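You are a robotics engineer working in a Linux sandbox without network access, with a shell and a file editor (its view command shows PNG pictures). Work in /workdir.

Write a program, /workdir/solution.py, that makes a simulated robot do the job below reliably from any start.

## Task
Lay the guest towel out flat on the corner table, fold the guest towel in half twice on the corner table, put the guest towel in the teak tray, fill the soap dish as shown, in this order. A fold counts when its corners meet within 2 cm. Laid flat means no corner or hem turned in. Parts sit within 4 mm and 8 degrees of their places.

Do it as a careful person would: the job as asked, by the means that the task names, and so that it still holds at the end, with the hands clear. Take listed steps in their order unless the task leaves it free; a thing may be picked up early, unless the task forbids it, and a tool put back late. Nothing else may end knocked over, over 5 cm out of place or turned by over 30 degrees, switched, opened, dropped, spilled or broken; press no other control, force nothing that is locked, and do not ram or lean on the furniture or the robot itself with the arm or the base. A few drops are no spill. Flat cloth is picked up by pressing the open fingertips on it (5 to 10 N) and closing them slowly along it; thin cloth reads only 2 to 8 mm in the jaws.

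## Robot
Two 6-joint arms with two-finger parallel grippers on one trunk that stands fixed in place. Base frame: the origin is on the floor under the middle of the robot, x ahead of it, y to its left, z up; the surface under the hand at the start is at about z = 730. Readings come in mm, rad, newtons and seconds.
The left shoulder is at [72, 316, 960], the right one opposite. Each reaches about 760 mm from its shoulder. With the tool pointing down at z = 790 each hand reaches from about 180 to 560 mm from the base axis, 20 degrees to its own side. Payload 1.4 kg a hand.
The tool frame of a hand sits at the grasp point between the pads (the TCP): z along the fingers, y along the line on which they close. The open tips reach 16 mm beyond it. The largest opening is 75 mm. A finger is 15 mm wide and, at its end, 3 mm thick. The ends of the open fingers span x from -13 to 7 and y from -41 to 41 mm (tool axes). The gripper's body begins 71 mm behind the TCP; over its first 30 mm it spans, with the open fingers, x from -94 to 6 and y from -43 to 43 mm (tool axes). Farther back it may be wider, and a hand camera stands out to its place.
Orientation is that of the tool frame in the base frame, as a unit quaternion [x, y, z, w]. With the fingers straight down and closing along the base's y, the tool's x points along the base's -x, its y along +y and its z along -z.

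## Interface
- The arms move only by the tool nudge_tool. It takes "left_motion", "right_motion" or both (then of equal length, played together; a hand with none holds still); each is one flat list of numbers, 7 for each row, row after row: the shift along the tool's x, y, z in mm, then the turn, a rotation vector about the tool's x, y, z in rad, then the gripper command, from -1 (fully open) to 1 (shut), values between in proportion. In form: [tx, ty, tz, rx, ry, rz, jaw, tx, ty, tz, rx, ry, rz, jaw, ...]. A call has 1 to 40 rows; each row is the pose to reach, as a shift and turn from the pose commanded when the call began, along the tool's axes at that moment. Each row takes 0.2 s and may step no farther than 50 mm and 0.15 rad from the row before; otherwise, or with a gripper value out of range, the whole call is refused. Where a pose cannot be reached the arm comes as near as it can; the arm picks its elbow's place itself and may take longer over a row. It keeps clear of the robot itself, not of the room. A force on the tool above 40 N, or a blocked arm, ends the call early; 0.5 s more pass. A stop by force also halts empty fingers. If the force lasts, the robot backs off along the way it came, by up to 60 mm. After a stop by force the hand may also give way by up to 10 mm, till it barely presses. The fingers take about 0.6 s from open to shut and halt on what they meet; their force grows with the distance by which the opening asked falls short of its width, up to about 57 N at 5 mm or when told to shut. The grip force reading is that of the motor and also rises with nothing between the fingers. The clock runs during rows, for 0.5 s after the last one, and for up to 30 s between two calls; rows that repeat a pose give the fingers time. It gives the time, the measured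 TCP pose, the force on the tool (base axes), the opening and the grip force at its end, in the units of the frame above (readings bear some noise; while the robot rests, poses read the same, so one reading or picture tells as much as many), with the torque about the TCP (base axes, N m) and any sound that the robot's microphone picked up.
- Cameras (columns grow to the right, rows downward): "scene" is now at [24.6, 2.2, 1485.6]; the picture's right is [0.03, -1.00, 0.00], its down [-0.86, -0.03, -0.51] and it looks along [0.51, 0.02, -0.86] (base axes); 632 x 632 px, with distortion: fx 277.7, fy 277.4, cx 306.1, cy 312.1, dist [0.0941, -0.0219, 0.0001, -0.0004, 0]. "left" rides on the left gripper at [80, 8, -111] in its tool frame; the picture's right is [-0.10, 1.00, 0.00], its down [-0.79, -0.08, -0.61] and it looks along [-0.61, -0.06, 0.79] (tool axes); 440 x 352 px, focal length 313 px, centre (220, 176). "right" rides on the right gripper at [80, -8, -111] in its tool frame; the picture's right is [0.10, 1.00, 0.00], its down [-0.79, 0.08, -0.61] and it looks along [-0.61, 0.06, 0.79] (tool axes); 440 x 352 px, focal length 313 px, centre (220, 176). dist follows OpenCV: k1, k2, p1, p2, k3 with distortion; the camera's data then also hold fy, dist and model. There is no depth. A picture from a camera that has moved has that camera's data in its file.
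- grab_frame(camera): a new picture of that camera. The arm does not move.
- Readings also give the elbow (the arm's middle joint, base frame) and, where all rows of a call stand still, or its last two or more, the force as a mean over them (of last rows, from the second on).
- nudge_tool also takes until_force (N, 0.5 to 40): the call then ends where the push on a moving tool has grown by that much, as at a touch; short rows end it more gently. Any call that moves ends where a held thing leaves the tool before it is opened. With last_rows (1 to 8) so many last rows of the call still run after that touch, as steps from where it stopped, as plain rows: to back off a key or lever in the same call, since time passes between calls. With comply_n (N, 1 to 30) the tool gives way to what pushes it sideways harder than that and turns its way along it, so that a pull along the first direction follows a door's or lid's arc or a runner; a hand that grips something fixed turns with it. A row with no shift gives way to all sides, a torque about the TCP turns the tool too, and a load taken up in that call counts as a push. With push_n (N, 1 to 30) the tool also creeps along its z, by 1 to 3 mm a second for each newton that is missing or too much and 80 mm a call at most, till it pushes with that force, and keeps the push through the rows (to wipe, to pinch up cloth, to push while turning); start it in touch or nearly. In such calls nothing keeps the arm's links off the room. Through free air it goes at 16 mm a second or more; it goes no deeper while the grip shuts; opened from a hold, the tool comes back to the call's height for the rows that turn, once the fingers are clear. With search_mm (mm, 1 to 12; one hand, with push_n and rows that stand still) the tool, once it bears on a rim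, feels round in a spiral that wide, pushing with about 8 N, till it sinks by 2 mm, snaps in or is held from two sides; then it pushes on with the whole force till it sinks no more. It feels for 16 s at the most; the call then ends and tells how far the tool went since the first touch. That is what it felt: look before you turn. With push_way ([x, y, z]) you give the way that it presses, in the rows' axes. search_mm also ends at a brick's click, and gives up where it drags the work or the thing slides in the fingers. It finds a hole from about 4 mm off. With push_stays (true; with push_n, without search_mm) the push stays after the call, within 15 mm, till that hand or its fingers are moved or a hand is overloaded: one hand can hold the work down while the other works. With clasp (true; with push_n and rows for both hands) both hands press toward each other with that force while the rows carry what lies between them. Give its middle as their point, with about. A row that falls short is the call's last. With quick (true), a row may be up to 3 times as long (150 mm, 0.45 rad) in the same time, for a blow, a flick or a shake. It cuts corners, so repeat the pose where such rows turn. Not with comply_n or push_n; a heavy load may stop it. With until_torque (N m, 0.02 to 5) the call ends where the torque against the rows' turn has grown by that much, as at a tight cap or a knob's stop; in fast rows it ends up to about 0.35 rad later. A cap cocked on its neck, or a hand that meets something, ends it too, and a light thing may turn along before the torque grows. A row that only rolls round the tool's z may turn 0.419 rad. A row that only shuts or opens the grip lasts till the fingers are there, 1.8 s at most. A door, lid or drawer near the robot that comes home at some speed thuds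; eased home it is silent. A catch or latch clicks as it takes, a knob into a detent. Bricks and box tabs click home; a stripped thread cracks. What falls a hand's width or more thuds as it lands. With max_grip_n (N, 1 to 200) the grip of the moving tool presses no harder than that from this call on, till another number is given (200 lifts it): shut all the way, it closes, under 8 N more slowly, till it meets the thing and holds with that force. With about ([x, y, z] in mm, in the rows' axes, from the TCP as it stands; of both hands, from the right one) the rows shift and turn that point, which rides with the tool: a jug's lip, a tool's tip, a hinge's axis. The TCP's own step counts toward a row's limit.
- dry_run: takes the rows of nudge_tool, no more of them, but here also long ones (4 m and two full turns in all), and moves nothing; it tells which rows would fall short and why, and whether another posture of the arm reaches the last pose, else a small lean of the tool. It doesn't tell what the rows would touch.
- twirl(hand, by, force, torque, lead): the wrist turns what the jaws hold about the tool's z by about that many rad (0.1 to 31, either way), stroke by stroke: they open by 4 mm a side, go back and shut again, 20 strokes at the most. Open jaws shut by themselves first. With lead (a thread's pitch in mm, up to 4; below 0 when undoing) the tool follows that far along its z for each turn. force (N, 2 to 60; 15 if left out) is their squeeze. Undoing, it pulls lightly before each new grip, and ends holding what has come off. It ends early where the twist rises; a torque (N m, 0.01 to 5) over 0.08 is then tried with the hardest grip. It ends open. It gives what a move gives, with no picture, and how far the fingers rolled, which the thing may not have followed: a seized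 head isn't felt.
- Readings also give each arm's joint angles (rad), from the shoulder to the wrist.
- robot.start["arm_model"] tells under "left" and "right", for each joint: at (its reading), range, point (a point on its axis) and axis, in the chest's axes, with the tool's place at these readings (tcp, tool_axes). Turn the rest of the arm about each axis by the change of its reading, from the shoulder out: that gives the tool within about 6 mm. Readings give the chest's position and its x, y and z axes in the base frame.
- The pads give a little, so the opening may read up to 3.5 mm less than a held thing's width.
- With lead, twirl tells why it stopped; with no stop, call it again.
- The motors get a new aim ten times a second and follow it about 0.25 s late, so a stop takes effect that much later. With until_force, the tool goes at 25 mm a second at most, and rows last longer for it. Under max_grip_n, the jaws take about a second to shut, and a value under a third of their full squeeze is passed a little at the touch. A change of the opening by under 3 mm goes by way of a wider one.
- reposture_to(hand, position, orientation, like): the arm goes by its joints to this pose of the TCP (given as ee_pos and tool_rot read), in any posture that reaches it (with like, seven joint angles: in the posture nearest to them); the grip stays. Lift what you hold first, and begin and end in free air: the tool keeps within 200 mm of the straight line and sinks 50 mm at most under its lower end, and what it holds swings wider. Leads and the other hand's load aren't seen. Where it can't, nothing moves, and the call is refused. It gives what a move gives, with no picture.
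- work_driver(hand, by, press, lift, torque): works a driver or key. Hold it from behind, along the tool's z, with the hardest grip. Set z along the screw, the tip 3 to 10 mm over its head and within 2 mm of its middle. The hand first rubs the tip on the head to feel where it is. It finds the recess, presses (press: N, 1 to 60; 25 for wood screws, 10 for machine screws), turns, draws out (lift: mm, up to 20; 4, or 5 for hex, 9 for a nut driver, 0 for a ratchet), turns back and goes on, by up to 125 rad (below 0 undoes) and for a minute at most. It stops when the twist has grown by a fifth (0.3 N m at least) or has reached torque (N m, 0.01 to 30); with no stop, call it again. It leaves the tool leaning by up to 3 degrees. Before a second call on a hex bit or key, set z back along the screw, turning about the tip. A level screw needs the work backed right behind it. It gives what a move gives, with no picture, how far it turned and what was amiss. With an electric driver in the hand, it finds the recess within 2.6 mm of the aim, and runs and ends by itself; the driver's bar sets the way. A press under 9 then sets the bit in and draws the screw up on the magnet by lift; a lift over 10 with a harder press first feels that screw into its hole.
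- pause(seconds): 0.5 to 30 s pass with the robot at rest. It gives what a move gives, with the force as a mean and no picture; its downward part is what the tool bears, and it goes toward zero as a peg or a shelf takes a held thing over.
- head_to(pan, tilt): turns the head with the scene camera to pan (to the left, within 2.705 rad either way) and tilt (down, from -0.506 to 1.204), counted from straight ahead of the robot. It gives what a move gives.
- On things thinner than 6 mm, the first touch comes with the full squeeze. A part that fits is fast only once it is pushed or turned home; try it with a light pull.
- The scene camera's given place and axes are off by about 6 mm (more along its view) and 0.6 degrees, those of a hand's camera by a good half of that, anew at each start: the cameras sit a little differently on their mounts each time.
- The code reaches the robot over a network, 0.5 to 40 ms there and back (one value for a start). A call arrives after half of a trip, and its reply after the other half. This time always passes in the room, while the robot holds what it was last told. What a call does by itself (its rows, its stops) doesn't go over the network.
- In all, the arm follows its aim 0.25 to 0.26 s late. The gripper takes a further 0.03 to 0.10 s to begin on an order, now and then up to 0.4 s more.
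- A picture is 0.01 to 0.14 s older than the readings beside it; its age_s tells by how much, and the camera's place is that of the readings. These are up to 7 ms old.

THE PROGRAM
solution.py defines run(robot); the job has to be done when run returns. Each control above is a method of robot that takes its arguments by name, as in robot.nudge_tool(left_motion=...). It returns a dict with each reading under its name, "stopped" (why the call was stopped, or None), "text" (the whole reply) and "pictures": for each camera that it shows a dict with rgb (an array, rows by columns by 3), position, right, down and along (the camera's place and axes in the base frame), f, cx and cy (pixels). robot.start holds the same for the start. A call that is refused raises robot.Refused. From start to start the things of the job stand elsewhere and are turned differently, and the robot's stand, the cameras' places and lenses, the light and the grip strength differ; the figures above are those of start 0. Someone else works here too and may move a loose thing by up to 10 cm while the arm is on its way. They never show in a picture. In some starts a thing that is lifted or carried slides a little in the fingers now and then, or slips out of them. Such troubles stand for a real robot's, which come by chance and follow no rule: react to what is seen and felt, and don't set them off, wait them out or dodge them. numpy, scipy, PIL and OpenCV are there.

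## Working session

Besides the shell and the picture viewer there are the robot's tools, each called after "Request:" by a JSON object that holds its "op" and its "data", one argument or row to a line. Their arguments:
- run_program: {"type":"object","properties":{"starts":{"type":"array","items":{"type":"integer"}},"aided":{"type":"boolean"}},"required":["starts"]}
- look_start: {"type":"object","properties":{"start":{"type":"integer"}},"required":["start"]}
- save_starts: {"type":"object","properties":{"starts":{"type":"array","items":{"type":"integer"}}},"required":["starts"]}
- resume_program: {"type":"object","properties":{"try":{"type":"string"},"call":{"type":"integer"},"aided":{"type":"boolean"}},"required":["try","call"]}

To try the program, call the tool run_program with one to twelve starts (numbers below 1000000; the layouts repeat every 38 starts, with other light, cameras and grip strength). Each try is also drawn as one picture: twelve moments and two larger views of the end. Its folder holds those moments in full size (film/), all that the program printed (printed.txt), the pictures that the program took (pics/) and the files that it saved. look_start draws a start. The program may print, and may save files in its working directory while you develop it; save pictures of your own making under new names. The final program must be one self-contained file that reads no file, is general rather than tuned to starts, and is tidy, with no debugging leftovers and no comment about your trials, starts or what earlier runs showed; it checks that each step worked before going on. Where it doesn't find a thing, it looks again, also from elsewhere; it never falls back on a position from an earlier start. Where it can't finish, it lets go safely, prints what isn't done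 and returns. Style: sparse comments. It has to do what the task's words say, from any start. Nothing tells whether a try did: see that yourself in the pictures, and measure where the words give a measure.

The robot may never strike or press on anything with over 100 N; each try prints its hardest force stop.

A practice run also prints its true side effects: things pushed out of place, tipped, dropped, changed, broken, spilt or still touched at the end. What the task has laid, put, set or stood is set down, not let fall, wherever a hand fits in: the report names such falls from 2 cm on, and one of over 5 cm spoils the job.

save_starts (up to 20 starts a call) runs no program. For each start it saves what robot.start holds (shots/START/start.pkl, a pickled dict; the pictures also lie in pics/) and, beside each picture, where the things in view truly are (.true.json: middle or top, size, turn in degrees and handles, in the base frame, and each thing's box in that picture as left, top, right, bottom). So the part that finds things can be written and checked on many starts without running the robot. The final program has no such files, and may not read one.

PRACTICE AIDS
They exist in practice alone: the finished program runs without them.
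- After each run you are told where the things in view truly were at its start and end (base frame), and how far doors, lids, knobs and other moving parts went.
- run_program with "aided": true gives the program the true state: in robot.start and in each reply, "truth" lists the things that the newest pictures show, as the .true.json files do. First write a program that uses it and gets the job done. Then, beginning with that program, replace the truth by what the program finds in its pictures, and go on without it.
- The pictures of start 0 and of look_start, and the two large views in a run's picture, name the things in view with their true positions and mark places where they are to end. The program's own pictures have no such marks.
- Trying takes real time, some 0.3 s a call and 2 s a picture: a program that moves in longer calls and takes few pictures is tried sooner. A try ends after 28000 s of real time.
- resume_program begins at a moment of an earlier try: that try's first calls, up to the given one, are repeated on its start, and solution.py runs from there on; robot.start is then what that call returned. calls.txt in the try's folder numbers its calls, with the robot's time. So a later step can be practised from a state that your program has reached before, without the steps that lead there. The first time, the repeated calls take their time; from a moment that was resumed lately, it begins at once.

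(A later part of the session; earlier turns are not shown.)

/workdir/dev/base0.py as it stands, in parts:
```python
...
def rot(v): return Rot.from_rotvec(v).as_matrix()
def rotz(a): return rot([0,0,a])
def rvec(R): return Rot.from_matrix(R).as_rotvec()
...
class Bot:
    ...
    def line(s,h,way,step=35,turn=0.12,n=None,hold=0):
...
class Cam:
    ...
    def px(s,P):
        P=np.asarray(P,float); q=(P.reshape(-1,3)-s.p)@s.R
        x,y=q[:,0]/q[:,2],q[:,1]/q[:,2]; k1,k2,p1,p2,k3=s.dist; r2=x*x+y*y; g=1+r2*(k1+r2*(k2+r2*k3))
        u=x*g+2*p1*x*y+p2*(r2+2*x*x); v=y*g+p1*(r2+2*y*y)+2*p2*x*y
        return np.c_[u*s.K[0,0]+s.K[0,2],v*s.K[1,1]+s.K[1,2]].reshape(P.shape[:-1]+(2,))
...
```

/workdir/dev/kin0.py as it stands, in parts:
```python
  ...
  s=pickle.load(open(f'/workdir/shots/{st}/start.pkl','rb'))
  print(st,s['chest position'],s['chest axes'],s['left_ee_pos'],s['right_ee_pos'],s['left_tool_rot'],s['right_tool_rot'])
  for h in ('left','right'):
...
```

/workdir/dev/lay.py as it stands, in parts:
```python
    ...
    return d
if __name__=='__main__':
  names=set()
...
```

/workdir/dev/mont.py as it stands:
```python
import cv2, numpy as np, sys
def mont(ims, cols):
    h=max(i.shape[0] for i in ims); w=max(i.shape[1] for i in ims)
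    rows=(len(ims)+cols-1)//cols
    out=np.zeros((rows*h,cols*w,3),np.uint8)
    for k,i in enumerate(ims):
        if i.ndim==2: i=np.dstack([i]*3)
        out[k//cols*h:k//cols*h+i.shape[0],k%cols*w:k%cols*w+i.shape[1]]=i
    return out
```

Request:
{"op": "run_program", "data": {
  "starts": [0,3,6,14,18,22,31,33],
  "aided": true
}}

```text
start 0: the program ran to its end; ended at 23 s after 27 calls; force stops 0; side effects: none; picture: runs/011_start0/film.png
truly, at the start (base frame, mm): guest towel middle [394.0, 159.0, 753.0], its own corners [[406.0, 263.0, 733.0], [361.0, 106.0, 733.0], [408.0, -13.0, 733.0], [460.0, 275.0, 733.0]], 24% lying open; corner table top [545.0, 80.0, 730.0], turned -90.0 degrees; vanity tray top [537.0, -284.0, 736.0], turned -89.0 degrees; soap drainer middle [390.0, 518.0, 741.0], turned -89.0 degrees; soap bar middle [401.0, 311.0, 740.0], turned 179.0 degrees; dish lid middle [571.0, 436.0, 756.0], turned -97.0 degrees; soap dish middle [482.0, 470.0, 738.0], turned -90.0 degrees
truly, at the end (base frame, mm): guest towel middle [394.0, 159.0, 753.0], its own corners [[406.0, 263.0, 733.0], [361.0, 106.0, 733.0], [408.0, -13.0, 733.0], [460.0, 275.0, 733.0]], 24% lying open; corner table top [545.0, 80.0, 730.0], turned -90.0 degrees; vanity tray top [537.0, -284.0, 736.0], turned -89.0 degrees; soap drainer middle [390.0, 518.0, 741.0], turned -89.0 degrees; soap bar middle [401.0, 311.0, 740.0], turned 179.0 degrees; dish lid middle [571.0, 436.0, 756.0], turned -97.0 degrees; soap dish middle [482.0, 470.0, 738.0], turned -90.0 degrees; leaflet middle [734.0, 408.0, 863.0], turned -92.0 degrees

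start 3: the program ran to its end; ended at 24 s after 27 calls; force stops 0; side effects: none; picture: runs/011_start3/film.png
truly, at the start (base frame, mm): guest towel middle [408.0, 91.0, 753.0], its own corners [[475.0, 176.0, 733.0], [353.0, 62.0, 733.0], [324.0, -63.0, 733.0], [513.0, 169.0, 733.0]], 24% lying open; corner table top [495.0, 80.0, 730.0], turned -90.0 degrees; soap drainer middle [276.0, 323.0, 741.0], turned 158.0 degrees; soap bar middle [364.0, 575.0, 740.0], turned -6.0 degrees; dish lid middle [530.0, 416.0, 756.0], turned -70.0 degrees; soap dish middle [432.0, 470.0, 738.0], turned -90.0 degrees; leaflet middle [692.0, 410.0, 863.0], turned -90.0 degrees
truly, at the end (base frame, mm): guest towel middle [408.0, 91.0, 753.0], its own corners [[475.0, 176.0, 733.0], [353.0, 62.0, 733.0], [324.0, -63.0, 733.0], [513.0, 169.0, 733.0]], 24% lying open; corner table top [495.0, 80.0, 730.0], turned -90.0 degrees; vanity tray top [523.0, -293.0, 736.0], turned -96.0 degrees; soap drainer middle [276.0, 323.0, 741.0], turned 158.0 degrees; soap bar middle [364.0, 575.0, 740.0], turned -6.0 degrees; dish lid middle [530.0, 416.0, 756.0], turned -70.0 degrees; soap dish middle [432.0, 470.0, 738.0], turned -90.0 degrees; leaflet middle [692.0, 410.0, 863.0], turned -90.0 degrees

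start 6: the program ran to its end; ended at 24 s after 29 calls; force stops 0; side effects: none; picture: runs/011_start6/film.png
truly, at the start (base frame, mm): guest towel middle [548.0, 75.0, 753.0], its own corners [[565.0, 180.0, 733.0], [511.0, 23.0, 733.0], [554.0, -93.0, 733.0], [622.0, 188.0, 733.0]], 24% lying open; vanity tray top [548.0, -318.0, 736.0], turned -81.0 degrees; soap drainer middle [358.0, 315.0, 741.0], turned 72.0 degrees; soap bar middle [565.0, 299.0, 740.0], turned -33.0 degrees; dish lid middle [620.0, 420.0, 756.0], turned -95.0 degrees; soap dish middle [532.0, 420.0, 738.0], turned -90.0 degrees
truly, at the end (base frame, mm): guest towel middle [548.0, 75.0, 753.0], its own corners [[565.0, 180.0, 733.0], [511.0, 23.0, 733.0], [554.0, -93.0, 733.0], [622.0, 188.0, 733.0]], 24% lying open; vanity tray top [548.0, -318.0, 736.0], turned -81.0 degrees; soap drainer middle [358.0, 315.0, 741.0], turned 72.0 degrees; soap bar middle [565.0, 299.0, 740.0], turned -33.0 degrees; dish lid middle [620.0, 420.0, 756.0], turned -95.0 degrees; soap dish middle [532.0, 420.0, 738.0], turned -90.0 degrees; leaflet middle [784.0, 320.0, 863.0], turned -90.0 degrees

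start 14: the program ran to its end; ended at 25 s after 29 calls; force stops 0; side effects: none; picture: runs/011_start14/film.png
truly, at the start (base frame, mm): guest towel middle [377.0, -315.0, 753.0], its own corners [[479.0, -286.0, 733.0], [314.0, -306.0, 733.0], [229.0, -390.0, 733.0], [507.0, -315.0, 733.0]], 23% lying open; soap drainer middle [588.0, 66.0, 741.0], turned 118.0 degrees; soap bar middle [493.0, 106.0, 740.0], turned -126.0 degrees; dish lid middle [527.0, -98.0, 756.0], turned -41.0 degrees; teak tray middle [206.0, -615.0, 744.0], turned -133.0 degrees; leaflet middle [672.0, -310.0, 863.0], turned -129.0 degrees
truly, at the end (base frame, mm): guest towel middle [377.0, -315.0, 753.0], its own corners [[479.0, -286.0, 733.0], [314.0, -306.0, 733.0], [229.0, -390.0, 733.0], [507.0, -315.0, 733.0]], 23% lying open; vanity tray top [206.0, -615.0, 736.0], turned -133.0 degrees; soap drainer middle [588.0, 66.0, 741.0], turned 118.0 degrees; soap bar middle [493.0, 106.0, 740.0], turned -126.0 degrees; dish lid middle [527.0, -98.0, 756.0], turned -41.0 degrees; soap dish middle [638.0, -44.0, 738.0], turned -135.0 degrees; leaflet middle [672.0, -310.0, 863.0], turned -129.0 degrees

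start 18: the program ran to its end; ended at 26 s after 29 calls; force stops 0; side effects: none; picture: runs/011_start18/film.png
truly, at the start (base frame, mm): guest towel middle [364.0, -277.0, 753.0], its own corners [[400.0, -176.0, 733.0], [320.0, -321.0, 733.0], [334.0, -449.0, 733.0], [446.0, -170.0, 733.0]], 24% lying open; vanity tray top [341.0, -630.0, 736.0], turned -94.0 degrees; soap drainer middle [236.0, 17.0, 741.0], turned 20.0 degrees; soap bar middle [227.0, 117.0, 740.0], turned 94.0 degrees; dish lid middle [481.0, 4.0, 756.0], turned -68.0 degrees; soap dish middle [382.0, 70.0, 738.0], turned -90.0 degrees
truly, at the end (base frame, mm): guest towel middle [364.0, -277.0, 753.0], its own corners [[400.0, -176.0, 733.0], [320.0, -321.0, 733.0], [334.0, -449.0, 733.0], [446.0, -170.0, 733.0]], 24% lying open; vanity tray top [341.0, -630.0, 736.0], turned -94.0 degrees; soap drainer middle [236.0, 17.0, 741.0], turned 20.0 degrees; soap bar middle [227.0, 117.0, 740.0], turned 94.0 degrees; dish lid middle [481.0, 4.0, 756.0], turned -68.0 degrees; soap dish middle [382.0, 70.0, 738.0], turned -90.0 degrees; leaflet middle [642.0, 10.0, 863.0], turned -90.0 degrees

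start 22: the program ran to its end; ended at 25 s after 29 calls; force stops 0; side effects: none; picture: runs/011_start22/film.png
truly, at the start (base frame, mm): guest towel middle [484.0, 90.0, 753.0], its own corners [[513.0, 192.0, 733.0], [441.0, 44.0, 733.0], [463.0, -84.0, 733.0], [567.0, 198.0, 733.0]], 24% lying open; corner table top [595.0, 30.0, 730.0], turned -90.0 degrees; vanity tray top [549.0, -238.0, 736.0], turned -74.0 degrees; soap drainer middle [421.0, 345.0, 741.0], turned 6.0 degrees; soap bar middle [414.0, 438.0, 740.0], turned 98.0 degrees; dish lid middle [626.0, 314.0, 756.0], turned -84.0 degrees; teak tray middle [549.0, -238.0, 744.0], turned -74.0 degrees; soap dish middle [532.0, 420.0, 738.0], turned -90.0 degrees
truly, at the end (base frame, mm): guest towel middle [484.0, 90.0, 753.0], its own corners [[513.0, 192.0, 733.0], [441.0, 44.0, 733.0], [463.0, -84.0, 733.0], [567.0, 198.0, 733.0]], 24% lying open; corner table top [595.0, 30.0, 730.0], turned -90.0 degrees; vanity tray top [549.0, -238.0, 736.0], turned -74.0 degrees; soap drainer middle [421.0, 345.0, 741.0], turned 6.0 degrees; soap bar middle [414.0, 438.0, 740.0], turned 98.0 degrees; dish lid middle [626.0, 314.0, 756.0], turned -84.0 degrees; soap dish middle [532.0, 420.0, 738.0], turned -90.0 degrees; leaflet middle [792.0, 360.0, 863.0], turned -90.0 degrees

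start 31: the program ran to its end; ended at 26 s after 29 calls; force stops 0; side effects: none; picture: runs/011_start31/film.png
truly, at the start (base frame, mm): guest towel middle [433.0, -314.0, 753.0], its own corners [[442.0, -208.0, 733.0], [400.0, -369.0, 733.0], [447.0, -489.0, 733.0], [500.0, -206.0, 733.0]], 24% lying open; corner table top [495.0, -370.0, 730.0], turned -90.0 degrees; soap drainer middle [327.0, 115.0, 741.0], turned -116.0 degrees; soap bar middle [286.0, -11.0, 740.0], turned -118.0 degrees; dish lid middle [526.0, -84.0, 756.0], turned -98.0 degrees; soap dish middle [432.0, 20.0, 738.0], turned -90.0 degrees; teak tray middle [508.0, -659.0, 744.0], turned -110.0 degrees
truly, at the end (base frame, mm): guest towel middle [433.0, -314.0, 753.0], its own corners [[442.0, -208.0, 733.0], [400.0, -369.0, 733.0], [447.0, -489.0, 733.0], [500.0, -206.0, 733.0]], 24% lying open; vanity tray top [508.0, -659.0, 736.0], turned -110.0 degrees; soap drainer middle [327.0, 115.0, 741.0], turned -116.0 degrees; soap bar middle [286.0, -11.0, 740.0], turned -118.0 degrees; dish lid middle [526.0, -84.0, 756.0], turned -98.0 degrees; soap dish middle [432.0, 20.0, 738.0], turned -90.0 degrees; leaflet middle [695.0, -110.0, 863.0], turned -91.0 degrees

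start 33: the program ran to its end; ended at 24 s after 29 calls; force stops 0; side effects: none; picture: runs/011_start33/film.png
truly, at the start (base frame, mm): guest towel middle [430.0, -55.0, 753.0], its own corners [[436.0, 49.0, 733.0], [398.0, -111.0, 733.0], [451.0, -224.0, 733.0], [490.0, 64.0, 733.0]], 25% lying open; vanity tray top [466.0, -383.0, 736.0], turned -89.0 degrees; soap drainer middle [380.0, 316.0, 741.0], turned -121.0 degrees; soap bar middle [317.0, 165.0, 740.0], turned -20.0 degrees; dish lid middle [585.0, 303.0, 756.0], turned -83.0 degrees; soap dish middle [482.0, 270.0, 738.0], turned -90.0 degrees; teak tray middle [466.0, -383.0, 744.0], turned -89.0 degrees
truly, at the end (base frame, mm): guest towel middle [430.0, -55.0, 753.0], its own corners [[436.0, 49.0, 733.0], [398.0, -111.0, 733.0], [451.0, -224.0, 733.0], [490.0, 64.0, 733.0]], 25% lying open; vanity tray top [466.0, -383.0, 736.0], turned -89.0 degrees; soap drainer middle [380.0, 316.0, 741.0], turned -121.0 degrees; soap bar middle [317.0, 165.0, 740.0], turned -20.0 degrees; dish lid middle [585.0, 303.0, 756.0], turned -83.0 degrees; soap dish middle [482.0, 270.0, 738.0], turned -90.0 degrees; leaflet middle [739.0, 145.0, 863.0], turned -90.0 degrees
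```

```bash
cd /workdir; ls -ld --time-style=full-iso runs/01[1-9]*/data.pkl | awk '{print $7,$9}'; grep -h '!!\|??' runs/01[1-9]*/log.txt | cut -c1-250
```

```text
01:03:03.495872490 runs/011_start0/data.pkl
01:03:06.384248729 runs/011_start14/data.pkl
01:03:06.923872336 runs/011_start18/data.pkl
01:03:46.783870546 runs/011_start22/data.pkl
01:03:05.228796185 runs/011_start3/data.pkl
01:03:50.459870381 runs/011_start31/data.pkl
01:03:04.619872440 runs/011_start33/data.pkl
01:03:03.739872479 runs/011_start6/data.pkl
  !! ["left hand out of reach, approached as far as the arm can: row 3 (row 3: the arm would meet the robot's body; short by 18.0 mm and 0.035 rad)"]
```

```bash
cd /workdir/dev && python3 -c "
import pickle,cv2
from mont import mont
ims=[]
for s,idx in ((33,(1,2,3,4)),(6,(1,2,3,12))):
    out,T=pickle.load(open(f'../runs/011_start{s}/data.pkl','rb'))
    for k in idx:
        im=out[k][1]['pictures']['left']['rgb'][10:230,100:340,::-1]; ims.append(cv2.resize(im,None,fx=2,fy=2,interpolation=cv2.INTER_CUBIC))
cv2.imwrite('../v/s.png',mont(ims,4))
ims=[]
for s in (0,14,18,31,33,22):
    out,T=pickle.load(open(f'../runs/011_start{s}/data.pkl','rb'))
    ims.append(out[0][1]['pictures']['scene']['rgb'][80:480,:,::-1])
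cv2.imwrite('../v/t.png',cv2.resize(mont(ims,3),None,fx=.8,fy=.8,interpolation=cv2.INTER_AREA))
"; grep -A1 '!!' ../runs/011*/log.txt | tail -1; grep -B2 '!!' ../runs/011*/log.txt | head -2
```

```text
../runs/011_start18/log.txt-t12.1 (1.9s) l n7 cmd [448.3  27.  860. ] err [ 0.3 -0.2  2.5] [-0.1  0.  -0.2] F [-7.1, 5.1, -1.8] gap 75.0 0.1 
../runs/011_start18/log.txt-t8.9 (2.8s) l n10 cmd [214.9  51.  840. ] err [-0.8  1.1  0.3] [ 0.2 -0.1 -0. ] F [-0.6, 2.4, 0.3] gap 75.0 0.0 
../runs/011_start18/log.txt-t10.1 (1.1s) l n4 cmd [200.  146.5 840. ] err [  4.9 -18.6  -0.2] [ 0.1 -0.  -2.2] F [0.7, -1.9, 0.1] gap 75.0 0.0 
```

View /workdir/v/s.png

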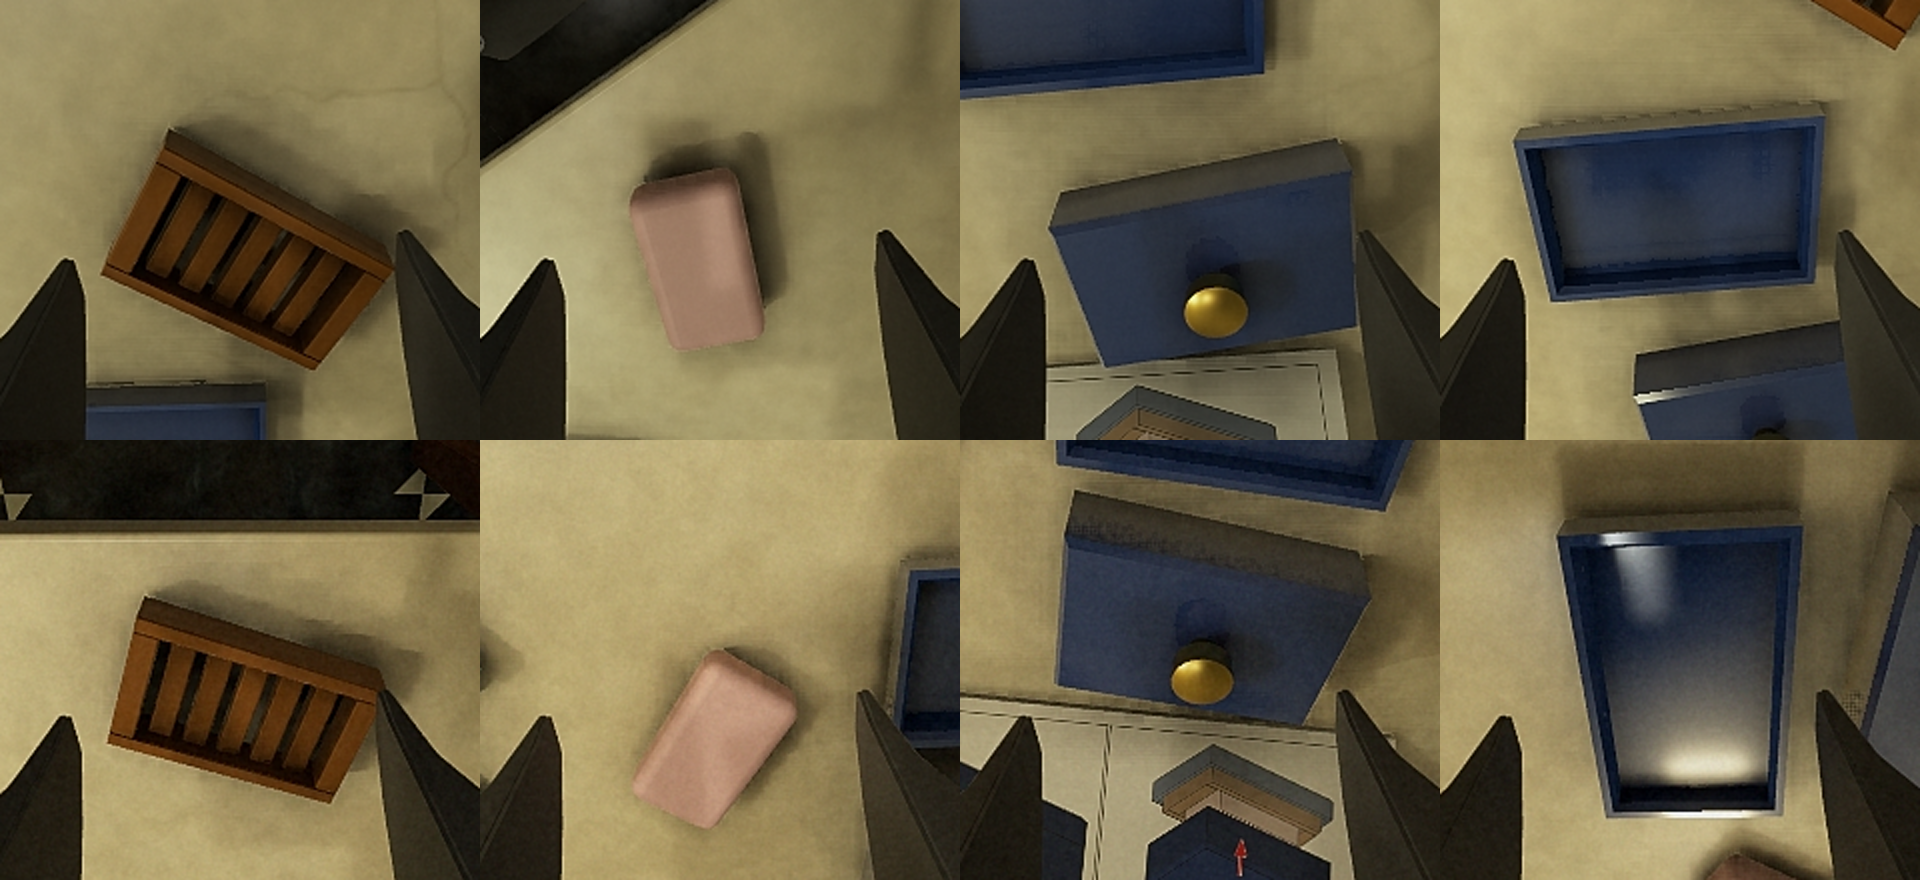

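View /workdir/v/t.png

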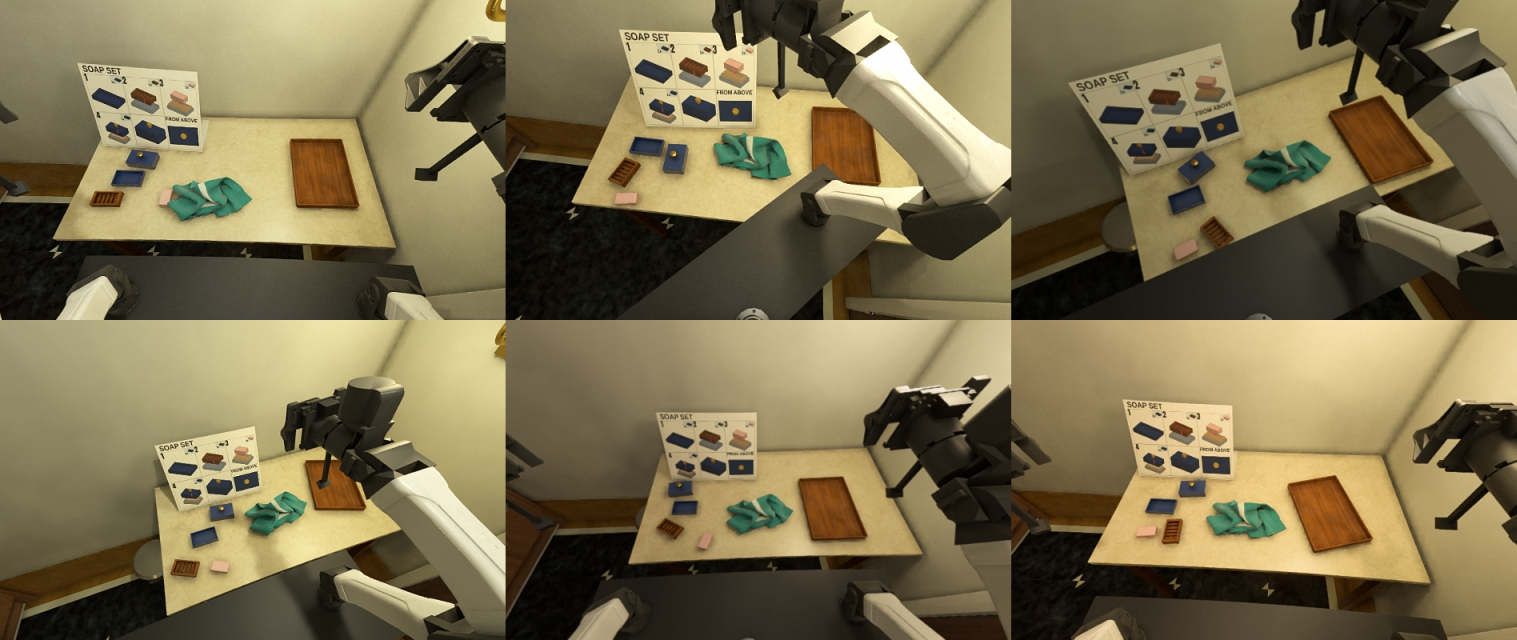

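```bash
cd /workdir/dev && cat > fit0.py <<'E'
exec(open('/workdir/dev/base0.py').read())
from scipy import ndimage as ndi
from scipy.optimize import least_squares
from mont import mont
def ring(l,w,z):
    c=np.array([[l/2,w/2,z],[-l/2,w/2,z],[-l/2,-w/2,z],[l/2,-w/2,z]])
    return [(c[i],c[(i+1)%4]) for i in range(4)]
def samples(edges,n=14):
    t=(np.arange(n)+.5)/n*.86+.07
    P=np.concatenate([a+(b-a)*t[:,None] for a,b in edges]); D=np.concatenate([np.tile((b-a)/np.linalg.norm(b-a),(n,1)) for a,b in edges])
    return P,D
def look(img,uv):
    sh=uv.shape[:-1]; uv=uv.reshape(-1,sh[-1],2).astype(np.float32)
    return cv2.remap(img,uv[...,0],uv[...,1],cv2.INTER_LINEAR,borderMode=cv2.BORDER_REPLICATE).reshape(sh+img.shape[2:])
def feat(rgb,s=.7): return np.log(cv2.GaussianBlur(rgb.astype(np.float32),(0,0),s)+25)
def normals(cam,P,D):
    u=cam.px(P); d=cam.px(P+D)-u; d/=np.linalg.norm(d,axis=-1,keepdims=True)
    return u,np.stack([-d[...,1],d[...,0]],-1)
def score(cam,F,P,D,R,t,w=1.2):
    u,n=normals(cam,np.einsum('kij,nj->kni',R,P)+t[:,None],np.einsum('kij,nj->kni',R,D))
    g=np.linalg.norm(look(F,u+w*n)-look(F,u-w*n),axis=-1)
    return np.sqrt(g).mean(1)
def coarse(cam,P,D,c,yaw):
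    F=feat(cam.rgb,1.2)
    G=np.array(np.meshgrid(np.arange(-34,35,2.),np.arange(-34,35,2.),np.radians(np.arange(-9,10,1.5)))).reshape(3,-1).T
    R=Rot.from_euler('z',G[:,2]+yaw).as_matrix(); t=np.c_[G[:,:2]+c[:2],np.full(len(G),730)]
    s=score(cam,F,P[::2],D[::2],R,t,2); res=[]
    rng=np.random.default_rng(0); F=feat(cam.rgb)
    for k in np.argsort(-s)[:8]:
        Rb,tb=R[k],t[k]
        for sg in (1,1,.7,.7,.5,.5,.3,.3,.2,.1):
            ray=(tb-cam.p)/np.linalg.norm(tb-cam.p)
            Rs=Rot.from_rotvec(rng.normal(size=(200,3))*.03*sg).as_matrix()@Rb; ts=tb+rng.normal(size=(200,3))*sg+ray*rng.normal(size=(200,1))*5*sg
            Rs[0],ts[0]=Rb,tb
            ss=score(cam,F,P,D,Rs,ts); j=ss.argmax(); Rb,tb=Rs[j],ts[j]
        res.append((ss[j],Rb,tb))
    return max(res,key=lambda r:r[0])
def edgepts(cam,P,D,R,t,reach=2):
    F=cv2.GaussianBlur(cam.rgb.astype(np.float32),(0,0),.6)
    u,n=normals(cam,P@R.T+t,D@R.T); s=np.arange(-reach,reach+.01,.1)
    q=u[:,None]+n[:,None]*s[:,None]
    g=np.linalg.norm(look(F,q+.8*n[:,None])-look(F,q-.8*n[:,None]),axis=-1)
    g=ndi.gaussian_filter1d(g,4,axis=1,mode='nearest')
    k=g.argmax(1); good=(k>0)&(k<len(s)-1)&(g.max(1)>10)
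    return u+n*s[k][:,None],n,good
def refine(cam,P,D,R,t):
    for it in range(2):
        e,n,good=edgepts(cam,P,D,R,t)
        f=lambda x:((cam.px(P@(rot(x[:3])@R).T+t+x[3:])-e)*n).sum(1)[good]
        r=least_squares(f,np.zeros(6),loss='cauchy',f_scale=.3,x_scale=[.01]*3+[1]*3); R=rot(r.x[:3])@R; t=t+r.x[3:]
    return R,t,(e,n,good),np.median(abs(r.fun))
def draw(cam,edges,R,t,k=2):
    im=cv2.resize(cam.rgb[...,::-1],None,fx=k,fy=k,interpolation=cv2.INTER_CUBIC)
    for a,b in edges:
        u=((cam.px(np.array([a,b])@R.T+t)+.5)*k-.5)*16
        cv2.line(im,tuple(u[0].astype(int)),tuple(u[1].astype(int)),(0,0,255),1,cv2.LINE_AA,4)
    return im
if __name__=='__main__':
    E=ring(107,67,17)+ring(99,59,17); P,D=samples(E); res={}; ims=[]
    for s in (0,3,6,14,18,22,31,33):
        out,T=pickle.load(open(f'../runs/011_start{s}/data.pkl','rb')); d=T['soap dish']; res[s]=[]
        for n,r,last in out:
            if n!='soap dish': continue
            cam=Cam(r['pictures']['left']); y=np.radians(d['yaw'])
            sc,R,t=coarse(cam,P,D,np.array(d['centre']),y); R,t,e,m=refine(cam,P,D,R,t)
            res[s].append((r['pictures']['left'],last,R,t,e,m,d))
            # true <- read transform
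            Q=rotz(y)@R.T; tcp=np.array(last['left_ee_pos']); tt=Q@(tcp-t)+np.r_[d['centre'][:2],730]
            if s in(0,6,33): print(s,tcp,'sc %.2f m %.2f'%(sc,m),'seen',t-np.r_[d['centre'][:2],730],'rot',np.degrees(rvec(Q)),'tcp',tt-tcp)
            if s in (6,): ims.append(draw(cam,E,R,t,1))
    pickle.dump(res,open('dishfits.pkl','wb')); cv2.imwrite('../v/s.png',mont(ims,5))
E
time python3 fit0.py
```

```text
0 [440.3 470.  838.5] sc 0.71 m 0.31 seen [-4.2 -0.4 -2.2] rot [-0.3 -2.5  1.6] tcp [-0.7 -0.1  0.4]
0 [441.2 511.6 845.6] sc 0.69 m 0.53 seen [-7.5  1.7  4.6] rot [-0.3  0.2  1.9] tcp [ 6.6 -2.2 -4.7]
0 [440.5 471.8 838.9] sc 0.70 m 0.38 seen [-4.  -0.6 -2.2] rot [-0.6 -2.7  1.5] tcp [-1.2  0.6  0.3]
0 [438.6 431.  840.6] sc 0.68 m 0.44 seen [-6.3 -0.4  3.9] rot [-1.3 -5.1  1.2] tcp [-2.3  1.9 -6.7]
0 [438.8 470.7 844.7] sc 0.70 m 0.37 seen [-5.9  1.4  3.8] rot [ 0.2 -0.8  2.1] tcp [ 4.4 -3.3 -4.4]
0 [419.7 469.7 900.2] sc 0.73 m 0.27 seen [-4.3 -0.8 -4.1] rot [-0.5 -2.9  1.3] tcp [-4.4  1.   1. ]
0 [454.8 500.5 843.8] sc 0.73 m 0.22 seen [-2.1  1.4 -5.6] rot [ 0.6 -1.8  2.4] tcp [-2.9 -3.7  5. ]
0 [481.3 508.6 838. ] sc 0.88 m 0.26 seen [-2.3  1.1 -6.8] rot [ 0.7 -0.6  2. ] tcp [-0.2 -2.4  7.2]
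0 [483.2 493.3 812.9] sc 0.86 m 0.20 seen [-1.5  0.7 -5.5] rot [ 0.5 -0.7  2. ] tcp [-0.4 -1.4  5.7]
6 [492.8 419.2 838.7] sc 0.70 m 0.28 seen [12.8 -1.  -9.6] rot [-1.   0.6  2.5] tcp [-11.4   0.8  10.2]
6 [493.9 461.9 843.4] sc 0.71 m 0.43 seen [ 5.7  2.5 -3.6] rot [-0.  -2.7  3.2] tcp [-13.3  -5.1   1.3]
6 [490.8 420.  837.8] sc 0.70 m 0.32 seen [12.  -2.6 -8.6] rot [-1.7  0.3  2.2] tcp [-11.6   4.    8.7]
6 [490.7 380.  836.6] sc 0.68 m 0.39 seen [ 8.6 -1.5 -1.4] rot [-2.6 -2.3  1.6] tcp [-11.9   5.    1. ]
6 [492.9 422.  841.4] sc 0.71 m 0.46 seen [ 6.2  0.  -2.3] rot [-1.  -3.2  2.6] tcp [-12.6  -0.4  -0.5]
6 [472.5 419.5 896.2] sc 0.73 m 0.32 seen [ 7.4  1.9 -0.2] rot [-1.6 -3.6  2.1] tcp [-17.7  -0.   -4.3]
6 [504.3 448.6 842.1] sc 0.77 m 0.24 seen [ 6.3 -2.4 -8.8] rot [ 0.4 -1.   3.3] tcp [-10.1  -0.5   8.4]
6 [531.4 459.8 838.8] sc 0.90 m 0.31 seen [ -1.9  -2.8 -12.5] rot [-0.6  1.6  2.5] tcp [ 3.4  4.1 12. ]
6 [531.9 441.9 809.7] sc 0.91 m 0.24 seen [-1.3 -4.5 -9.5] rot [-1.2  1.8  2.5] tcp [2.8 6.3 8.9]
6 [533.  490.5 841.9] sc 0.87 m 0.26 seen [ -3.2  -1.1 -10.9] rot [-1.9  0.9  2.8] tcp [1.5 5.2 8.4]
33 [449.8 271.  844.5] sc 0.74 m 0.53 seen [-3.4 -3.8 -0.5] rot [1.1 3.1 1.2] tcp [9.5 1.1 2. ]
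33 [441.  310.2 838.5] sc 0.67 m 0.36 seen [-0.4 -3.   1.1] rot [ 2.7 -0.4  2.5] tcp [-2.  -3.9  0.5]
33 [443.  269.9 840.4] sc 0.75 m 0.46 seen [ 1.7 -6.3  1.3] rot [1.5 3.1 1.4] tcp [4.1 2.6 0.9]
33 [443.  231.1 840.8] sc 0.73 m 0.59 seen [ 0.9 -6.9  1.7] rot [2.2 3.5 1.3] tcp [ 6.5  1.9 -0.9]
33 [439.7 271.3 835.6] sc 0.74 m 0.50 seen [ 0.7 -5.1  3.1] rot [1.6 3.7 1.4] tcp [ 5.8  1.3 -0.4]
33 [421.  271.6 896.7] sc 0.74 m 0.28 seen [ 4.  -7.8  4.5] rot [1.8 2.5 1.6] tcp [ 3.   1.1 -1.7]
33 [454.8 299.  840.7] sc 0.77 m 0.34 seen [ 2.5 -2.7  3.6] rot [0.  2.9 1.3] tcp [ 2.3  2.1 -2.2]
33 [481.8 310.4 838.5] sc 0.92 m 0.28 seen [ 7.  -5.1 -7.6] rot [2.4 4.8 1.4] tcp [1.8 0.2 9.6]
33 [483.6 290.1 811.9] sc 0.88 m 0.26 seen [ 1.6 -4.9 -6.4] rot [1.7 3.9 1.4] tcp [3.8 2.3 6.9]
33 [480.2 340.7 835.7] sc 0.86 m 0.21 seen [ 2.8 -4.7 -7.5] rot [2.1 3.3 1.3] tcp [ 2.1  0.4 10.3]
real	1m2.915s
user	1m11.225s
sys	0m4.696s
```

```bash
cd /workdir/dev && cat > z.py <<'E'
from fit0 import *
res=pickle.load(open('dishfits.pkl','rb')); E=ring(107,67,17)+ring(99,59,17); ims=[]
for s,k in ((0,0),(0,8)):
    pic,last,R,t,e,m,d=res[s][k]; cam=Cam(pic); u=cam.px(t+[0,0,17]).astype(int)
    im=draw(cam,[],R,t,4)
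    for q in e[0][e[2]]: cv2.circle(im,tuple(((q+.5)*4-.5).astype(int)),1,(0,0,255),-1)
    ims.append(im[max(0,u[1]-100)*4:(u[1]+70)*4,(u[0]-90)*4:(u[0]+90)*4])
cv2.imwrite('../v/s.png',mont(ims,2))
E
python3 z.py
```

```text
(no output)
```

View /workdir/v/s.png

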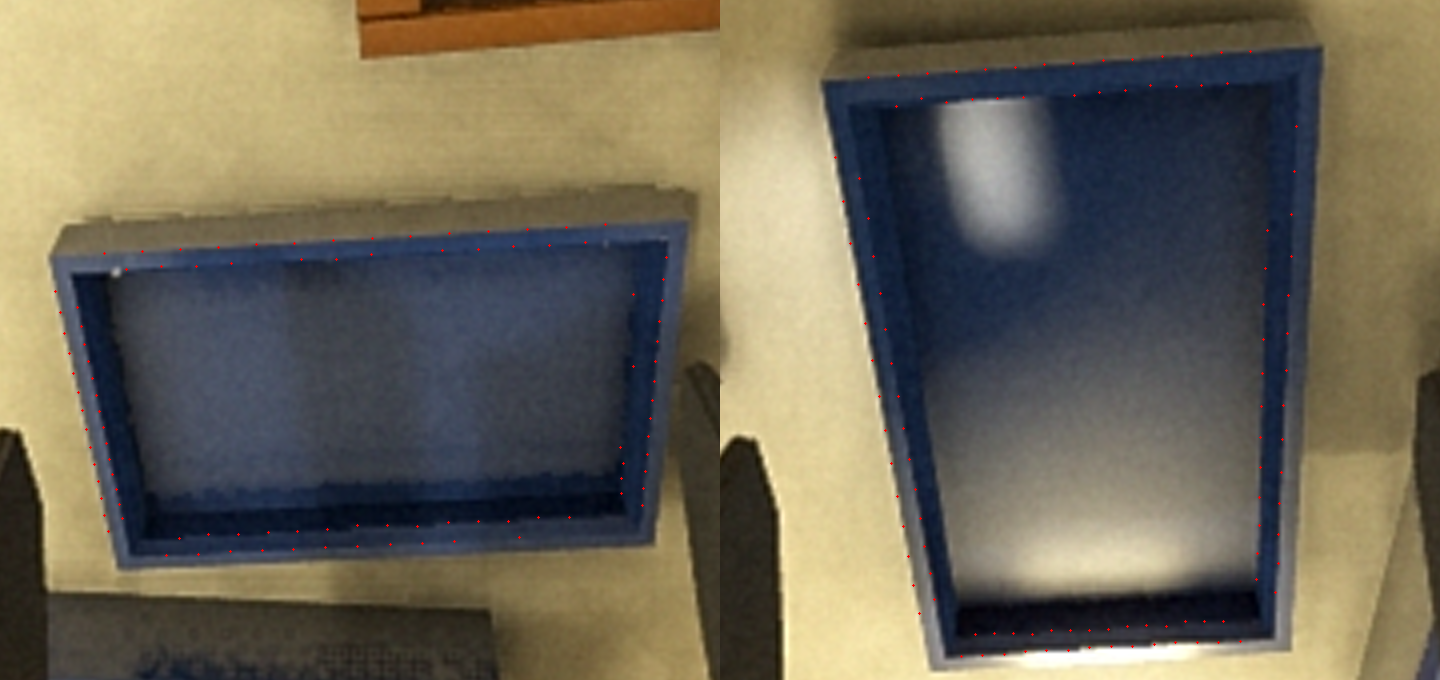

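```bash
cd /workdir/dev && python3 - <<'E'
s=open('fit0.py').read()
s=s.replace("""    g=np.linalg.norm(look(F,u+w*n)-look(F,u-w*n),axis=-1)
    return np.sqrt(g).mean(1)""","""    d=look(F,u+w*n)-look(F,u-w*n); g=(d[...,0]-d[...,2])+.3*d[...,0]
    return (np.sign(g)*np.sqrt(abs(g))).mean(1)""")
s=s.replace("E=ring(107,67,17)+ring(99,59,17); P,D=samples(E)","E=ring(107,67,17); P,D=samples(E,24)")
s=s.replace("""    g=np.linalg.norm(look(F,q+.8*n[:,None])-look(F,q-.8*n[:,None]),axis=-1)""","""    w=look(F,u+1.8*n)-look(F,u-1.8*n); w/=np.linalg.norm(w,axis=-1,keepdims=True)+1e-6
    g=((look(F,q+.8*n[:,None])-look(F,q-.8*n[:,None]))*w[:,None]).sum(-1)""")
open('fit0.py','w').write(s)
E
python3 fit0.py && python3 z.py
```

```text
0 [440.3 470.  838.5] sc 0.73 m 0.08 seen [-5.1  1.6  3.1] rot [-0.2 -0.3  1.8] tcp [ 4.6 -2.4 -3.3]
0 [441.2 511.6 845.6] sc 0.69 m 0.11 seen [-3.   1.5 -2. ] rot [-1.6  1.7  1.4] tcp [5.6 0.9 2. ]
0 [440.5 471.8 838.9] sc 0.74 m 0.11 seen [-0.7  2.8 -2.7] rot [-0.7  2.5  1.5] tcp [ 5.7 -2.5  4.4]
0 [438.6 431.  840.6] sc 0.66 m 0.09 seen [-3.  -0.3  2.8] rot [ 0.2 -0.3  2. ] tcp [ 3.9 -1.5 -3.2]
0 [438.8 470.7 844.7] sc 0.74 m 0.11 seen [-1.2  2.6 -3.2] rot [-0.4  2.3  1.7] tcp [ 6.  -2.9  4.8]
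0 [419.7 469.7 900.2] sc 0.71 m 0.11 seen [-1.   2.6 -4.6] rot [-0.6  2.7  1.5] tcp [ 9.2 -2.3  7.3]
0 [454.8 500.5 843.8] sc 0.70 m 0.08 seen [-3.2  3.1  2.3] rot [-0.3 -0.6  2. ] tcp [ 1.1 -3.5 -2.7]
0 [481.3 508.6 838. ] sc 0.68 m 0.11 seen [-2.3  0.7 -7.3] rot [ 1.  -0.6  2. ] tcp [-0.2 -2.8  8. ]
0 [483.2 493.3 812.9] sc 0.72 m 0.11 seen [-1.5  0.4 -5.7] rot [ 0.9 -0.8  2.1] tcp [-0.5 -1.7  6.1]
6 [492.8 419.2 838.7] sc 0.64 m 0.10 seen [14.6  2.7 -7.9] rot [-2.2  5.   1.8] tcp [-4.2  0.4 12.2]
6 [493.9 461.9 843.4] sc 0.68 m 0.10 seen [ 8.7  2.3 -4.2] rot [-1.9  2.1  2.4] tcp [-6.  -0.3  4.5]
6 [490.8 420.  837.8] sc 0.68 m 0.10 seen [14.6 -2.2 -8.3] rot [-2.  5.  2.] tcp [-4.5  4.6 12.6]
6 [490.7 380.  836.6] sc 0.66 m 0.10 seen [12.  -1.4 -2.7] rot [-1.3  2.4  2.2] tcp [-5.8  1.9  5.6]
6 [492.9 422.  841.4] sc 0.74 m 0.10 seen [14.2 -2.  -9.9] rot [-2.1  5.   2.1] tcp [-3.7  4.8 13.8]
6 [472.5 419.5 896.2] sc 0.71 m 0.12 seen [ 16.9   3.1 -10.1] rot [-1.8  5.5  2.1] tcp [ 0.5  0.2 16.7]
6 [504.3 448.6 842.1] sc 0.71 m 0.10 seen [  7.9  -5.5 -12.1] rot [-0.5  0.8  2.8] tcp [-7.8  4.9 12.3]
6 [531.4 459.8 838.8] sc 0.70 m 0.10 seen [ -1.8  -3.3 -13.2] rot [-0.2  2.   2.3] tcp [ 4.3  3.8 13. ]
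6 [531.9 441.9 809.7] sc 0.71 m 0.11 seen [ -1.   -5.4 -11. ] rot [-0.3  2.   2.5] tcp [ 2.9  5.9 10.8]
6 [533.  490.5 841.9] sc 0.60 m 0.08 seen [ -3.6  -4.4 -13.8] rot [-2.7  1.3  2.4] tcp [ 3.3 10.4 10. ]
33 [449.8 271.  844.5] sc 0.77 m 0.11 seen [ 1.7 -3.  -8.1] rot [1.3 5.6 1.2] tcp [10.4 -0.4 10.9]
33 [441.  310.2 838.5] sc 0.67 m 0.08 seen [ 2.  -3.1  1.6] rot [0.9 3.1 1.3] tcp [2.9 0.4 1.3]
33 [443.  269.9 840.4] sc 0.76 m 0.09 seen [ 1.9 -6.3  0.9] rot [1.5 3.  1.4] tcp [3.7 2.6 1.2]
33 [443.  231.1 840.8] sc 0.72 m 0.09 seen [ 2.3 -7.   0. ] rot [1.9 2.8 1.2] tcp [3.9 2.6 0.8]
33 [439.7 271.3 835.6] sc 0.76 m 0.12 seen [ 6.  -4.3 -4. ] rot [1.2 6.  1.1] tcp [5.6 1.2 8.6]
33 [421.  271.6 896.7] sc 0.74 m 0.10 seen [10.1 -7.  -4.8] rot [0.8 6.5 1. ] tcp [ 9.6  3.5 11.8]
33 [454.8 299.  840.7] sc 0.72 m 0.08 seen [ 3.4 -3.8  0.8] rot [1.3 3.4 1.5] tcp [2.4 0.7 1.5]
33 [481.8 310.4 838.5] sc 0.71 m 0.10 seen [ 6.6 -5.6 -7.9] rot [3.  3.8 1.6] tcp [ 0.1 -0.6 10.3]
33 [483.6 290.1 811.9] sc 0.70 m 0.11 seen [ 1.8 -6.  -8.2] rot [3.  3.7 1.4] tcp [3.5 1.3 9.3]
33 [480.2 340.7 835.7] sc 0.72 m 0.11 seen [  4.1 -13.  -18. ] rot [6.6 2.5 1.9] tcp [-1.1 -1.9 27. ]
```

```bash
cd /workdir/dev && sed -i 's/((0,0),(0,8))/((0,0),(0,2),(33,0),(33,2))/; s/u\[1\]-100/u[1]-70/; s/u\[1\]+70/u[1]+55/' z.py && python3 z.py
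```

```text
(no output)
```

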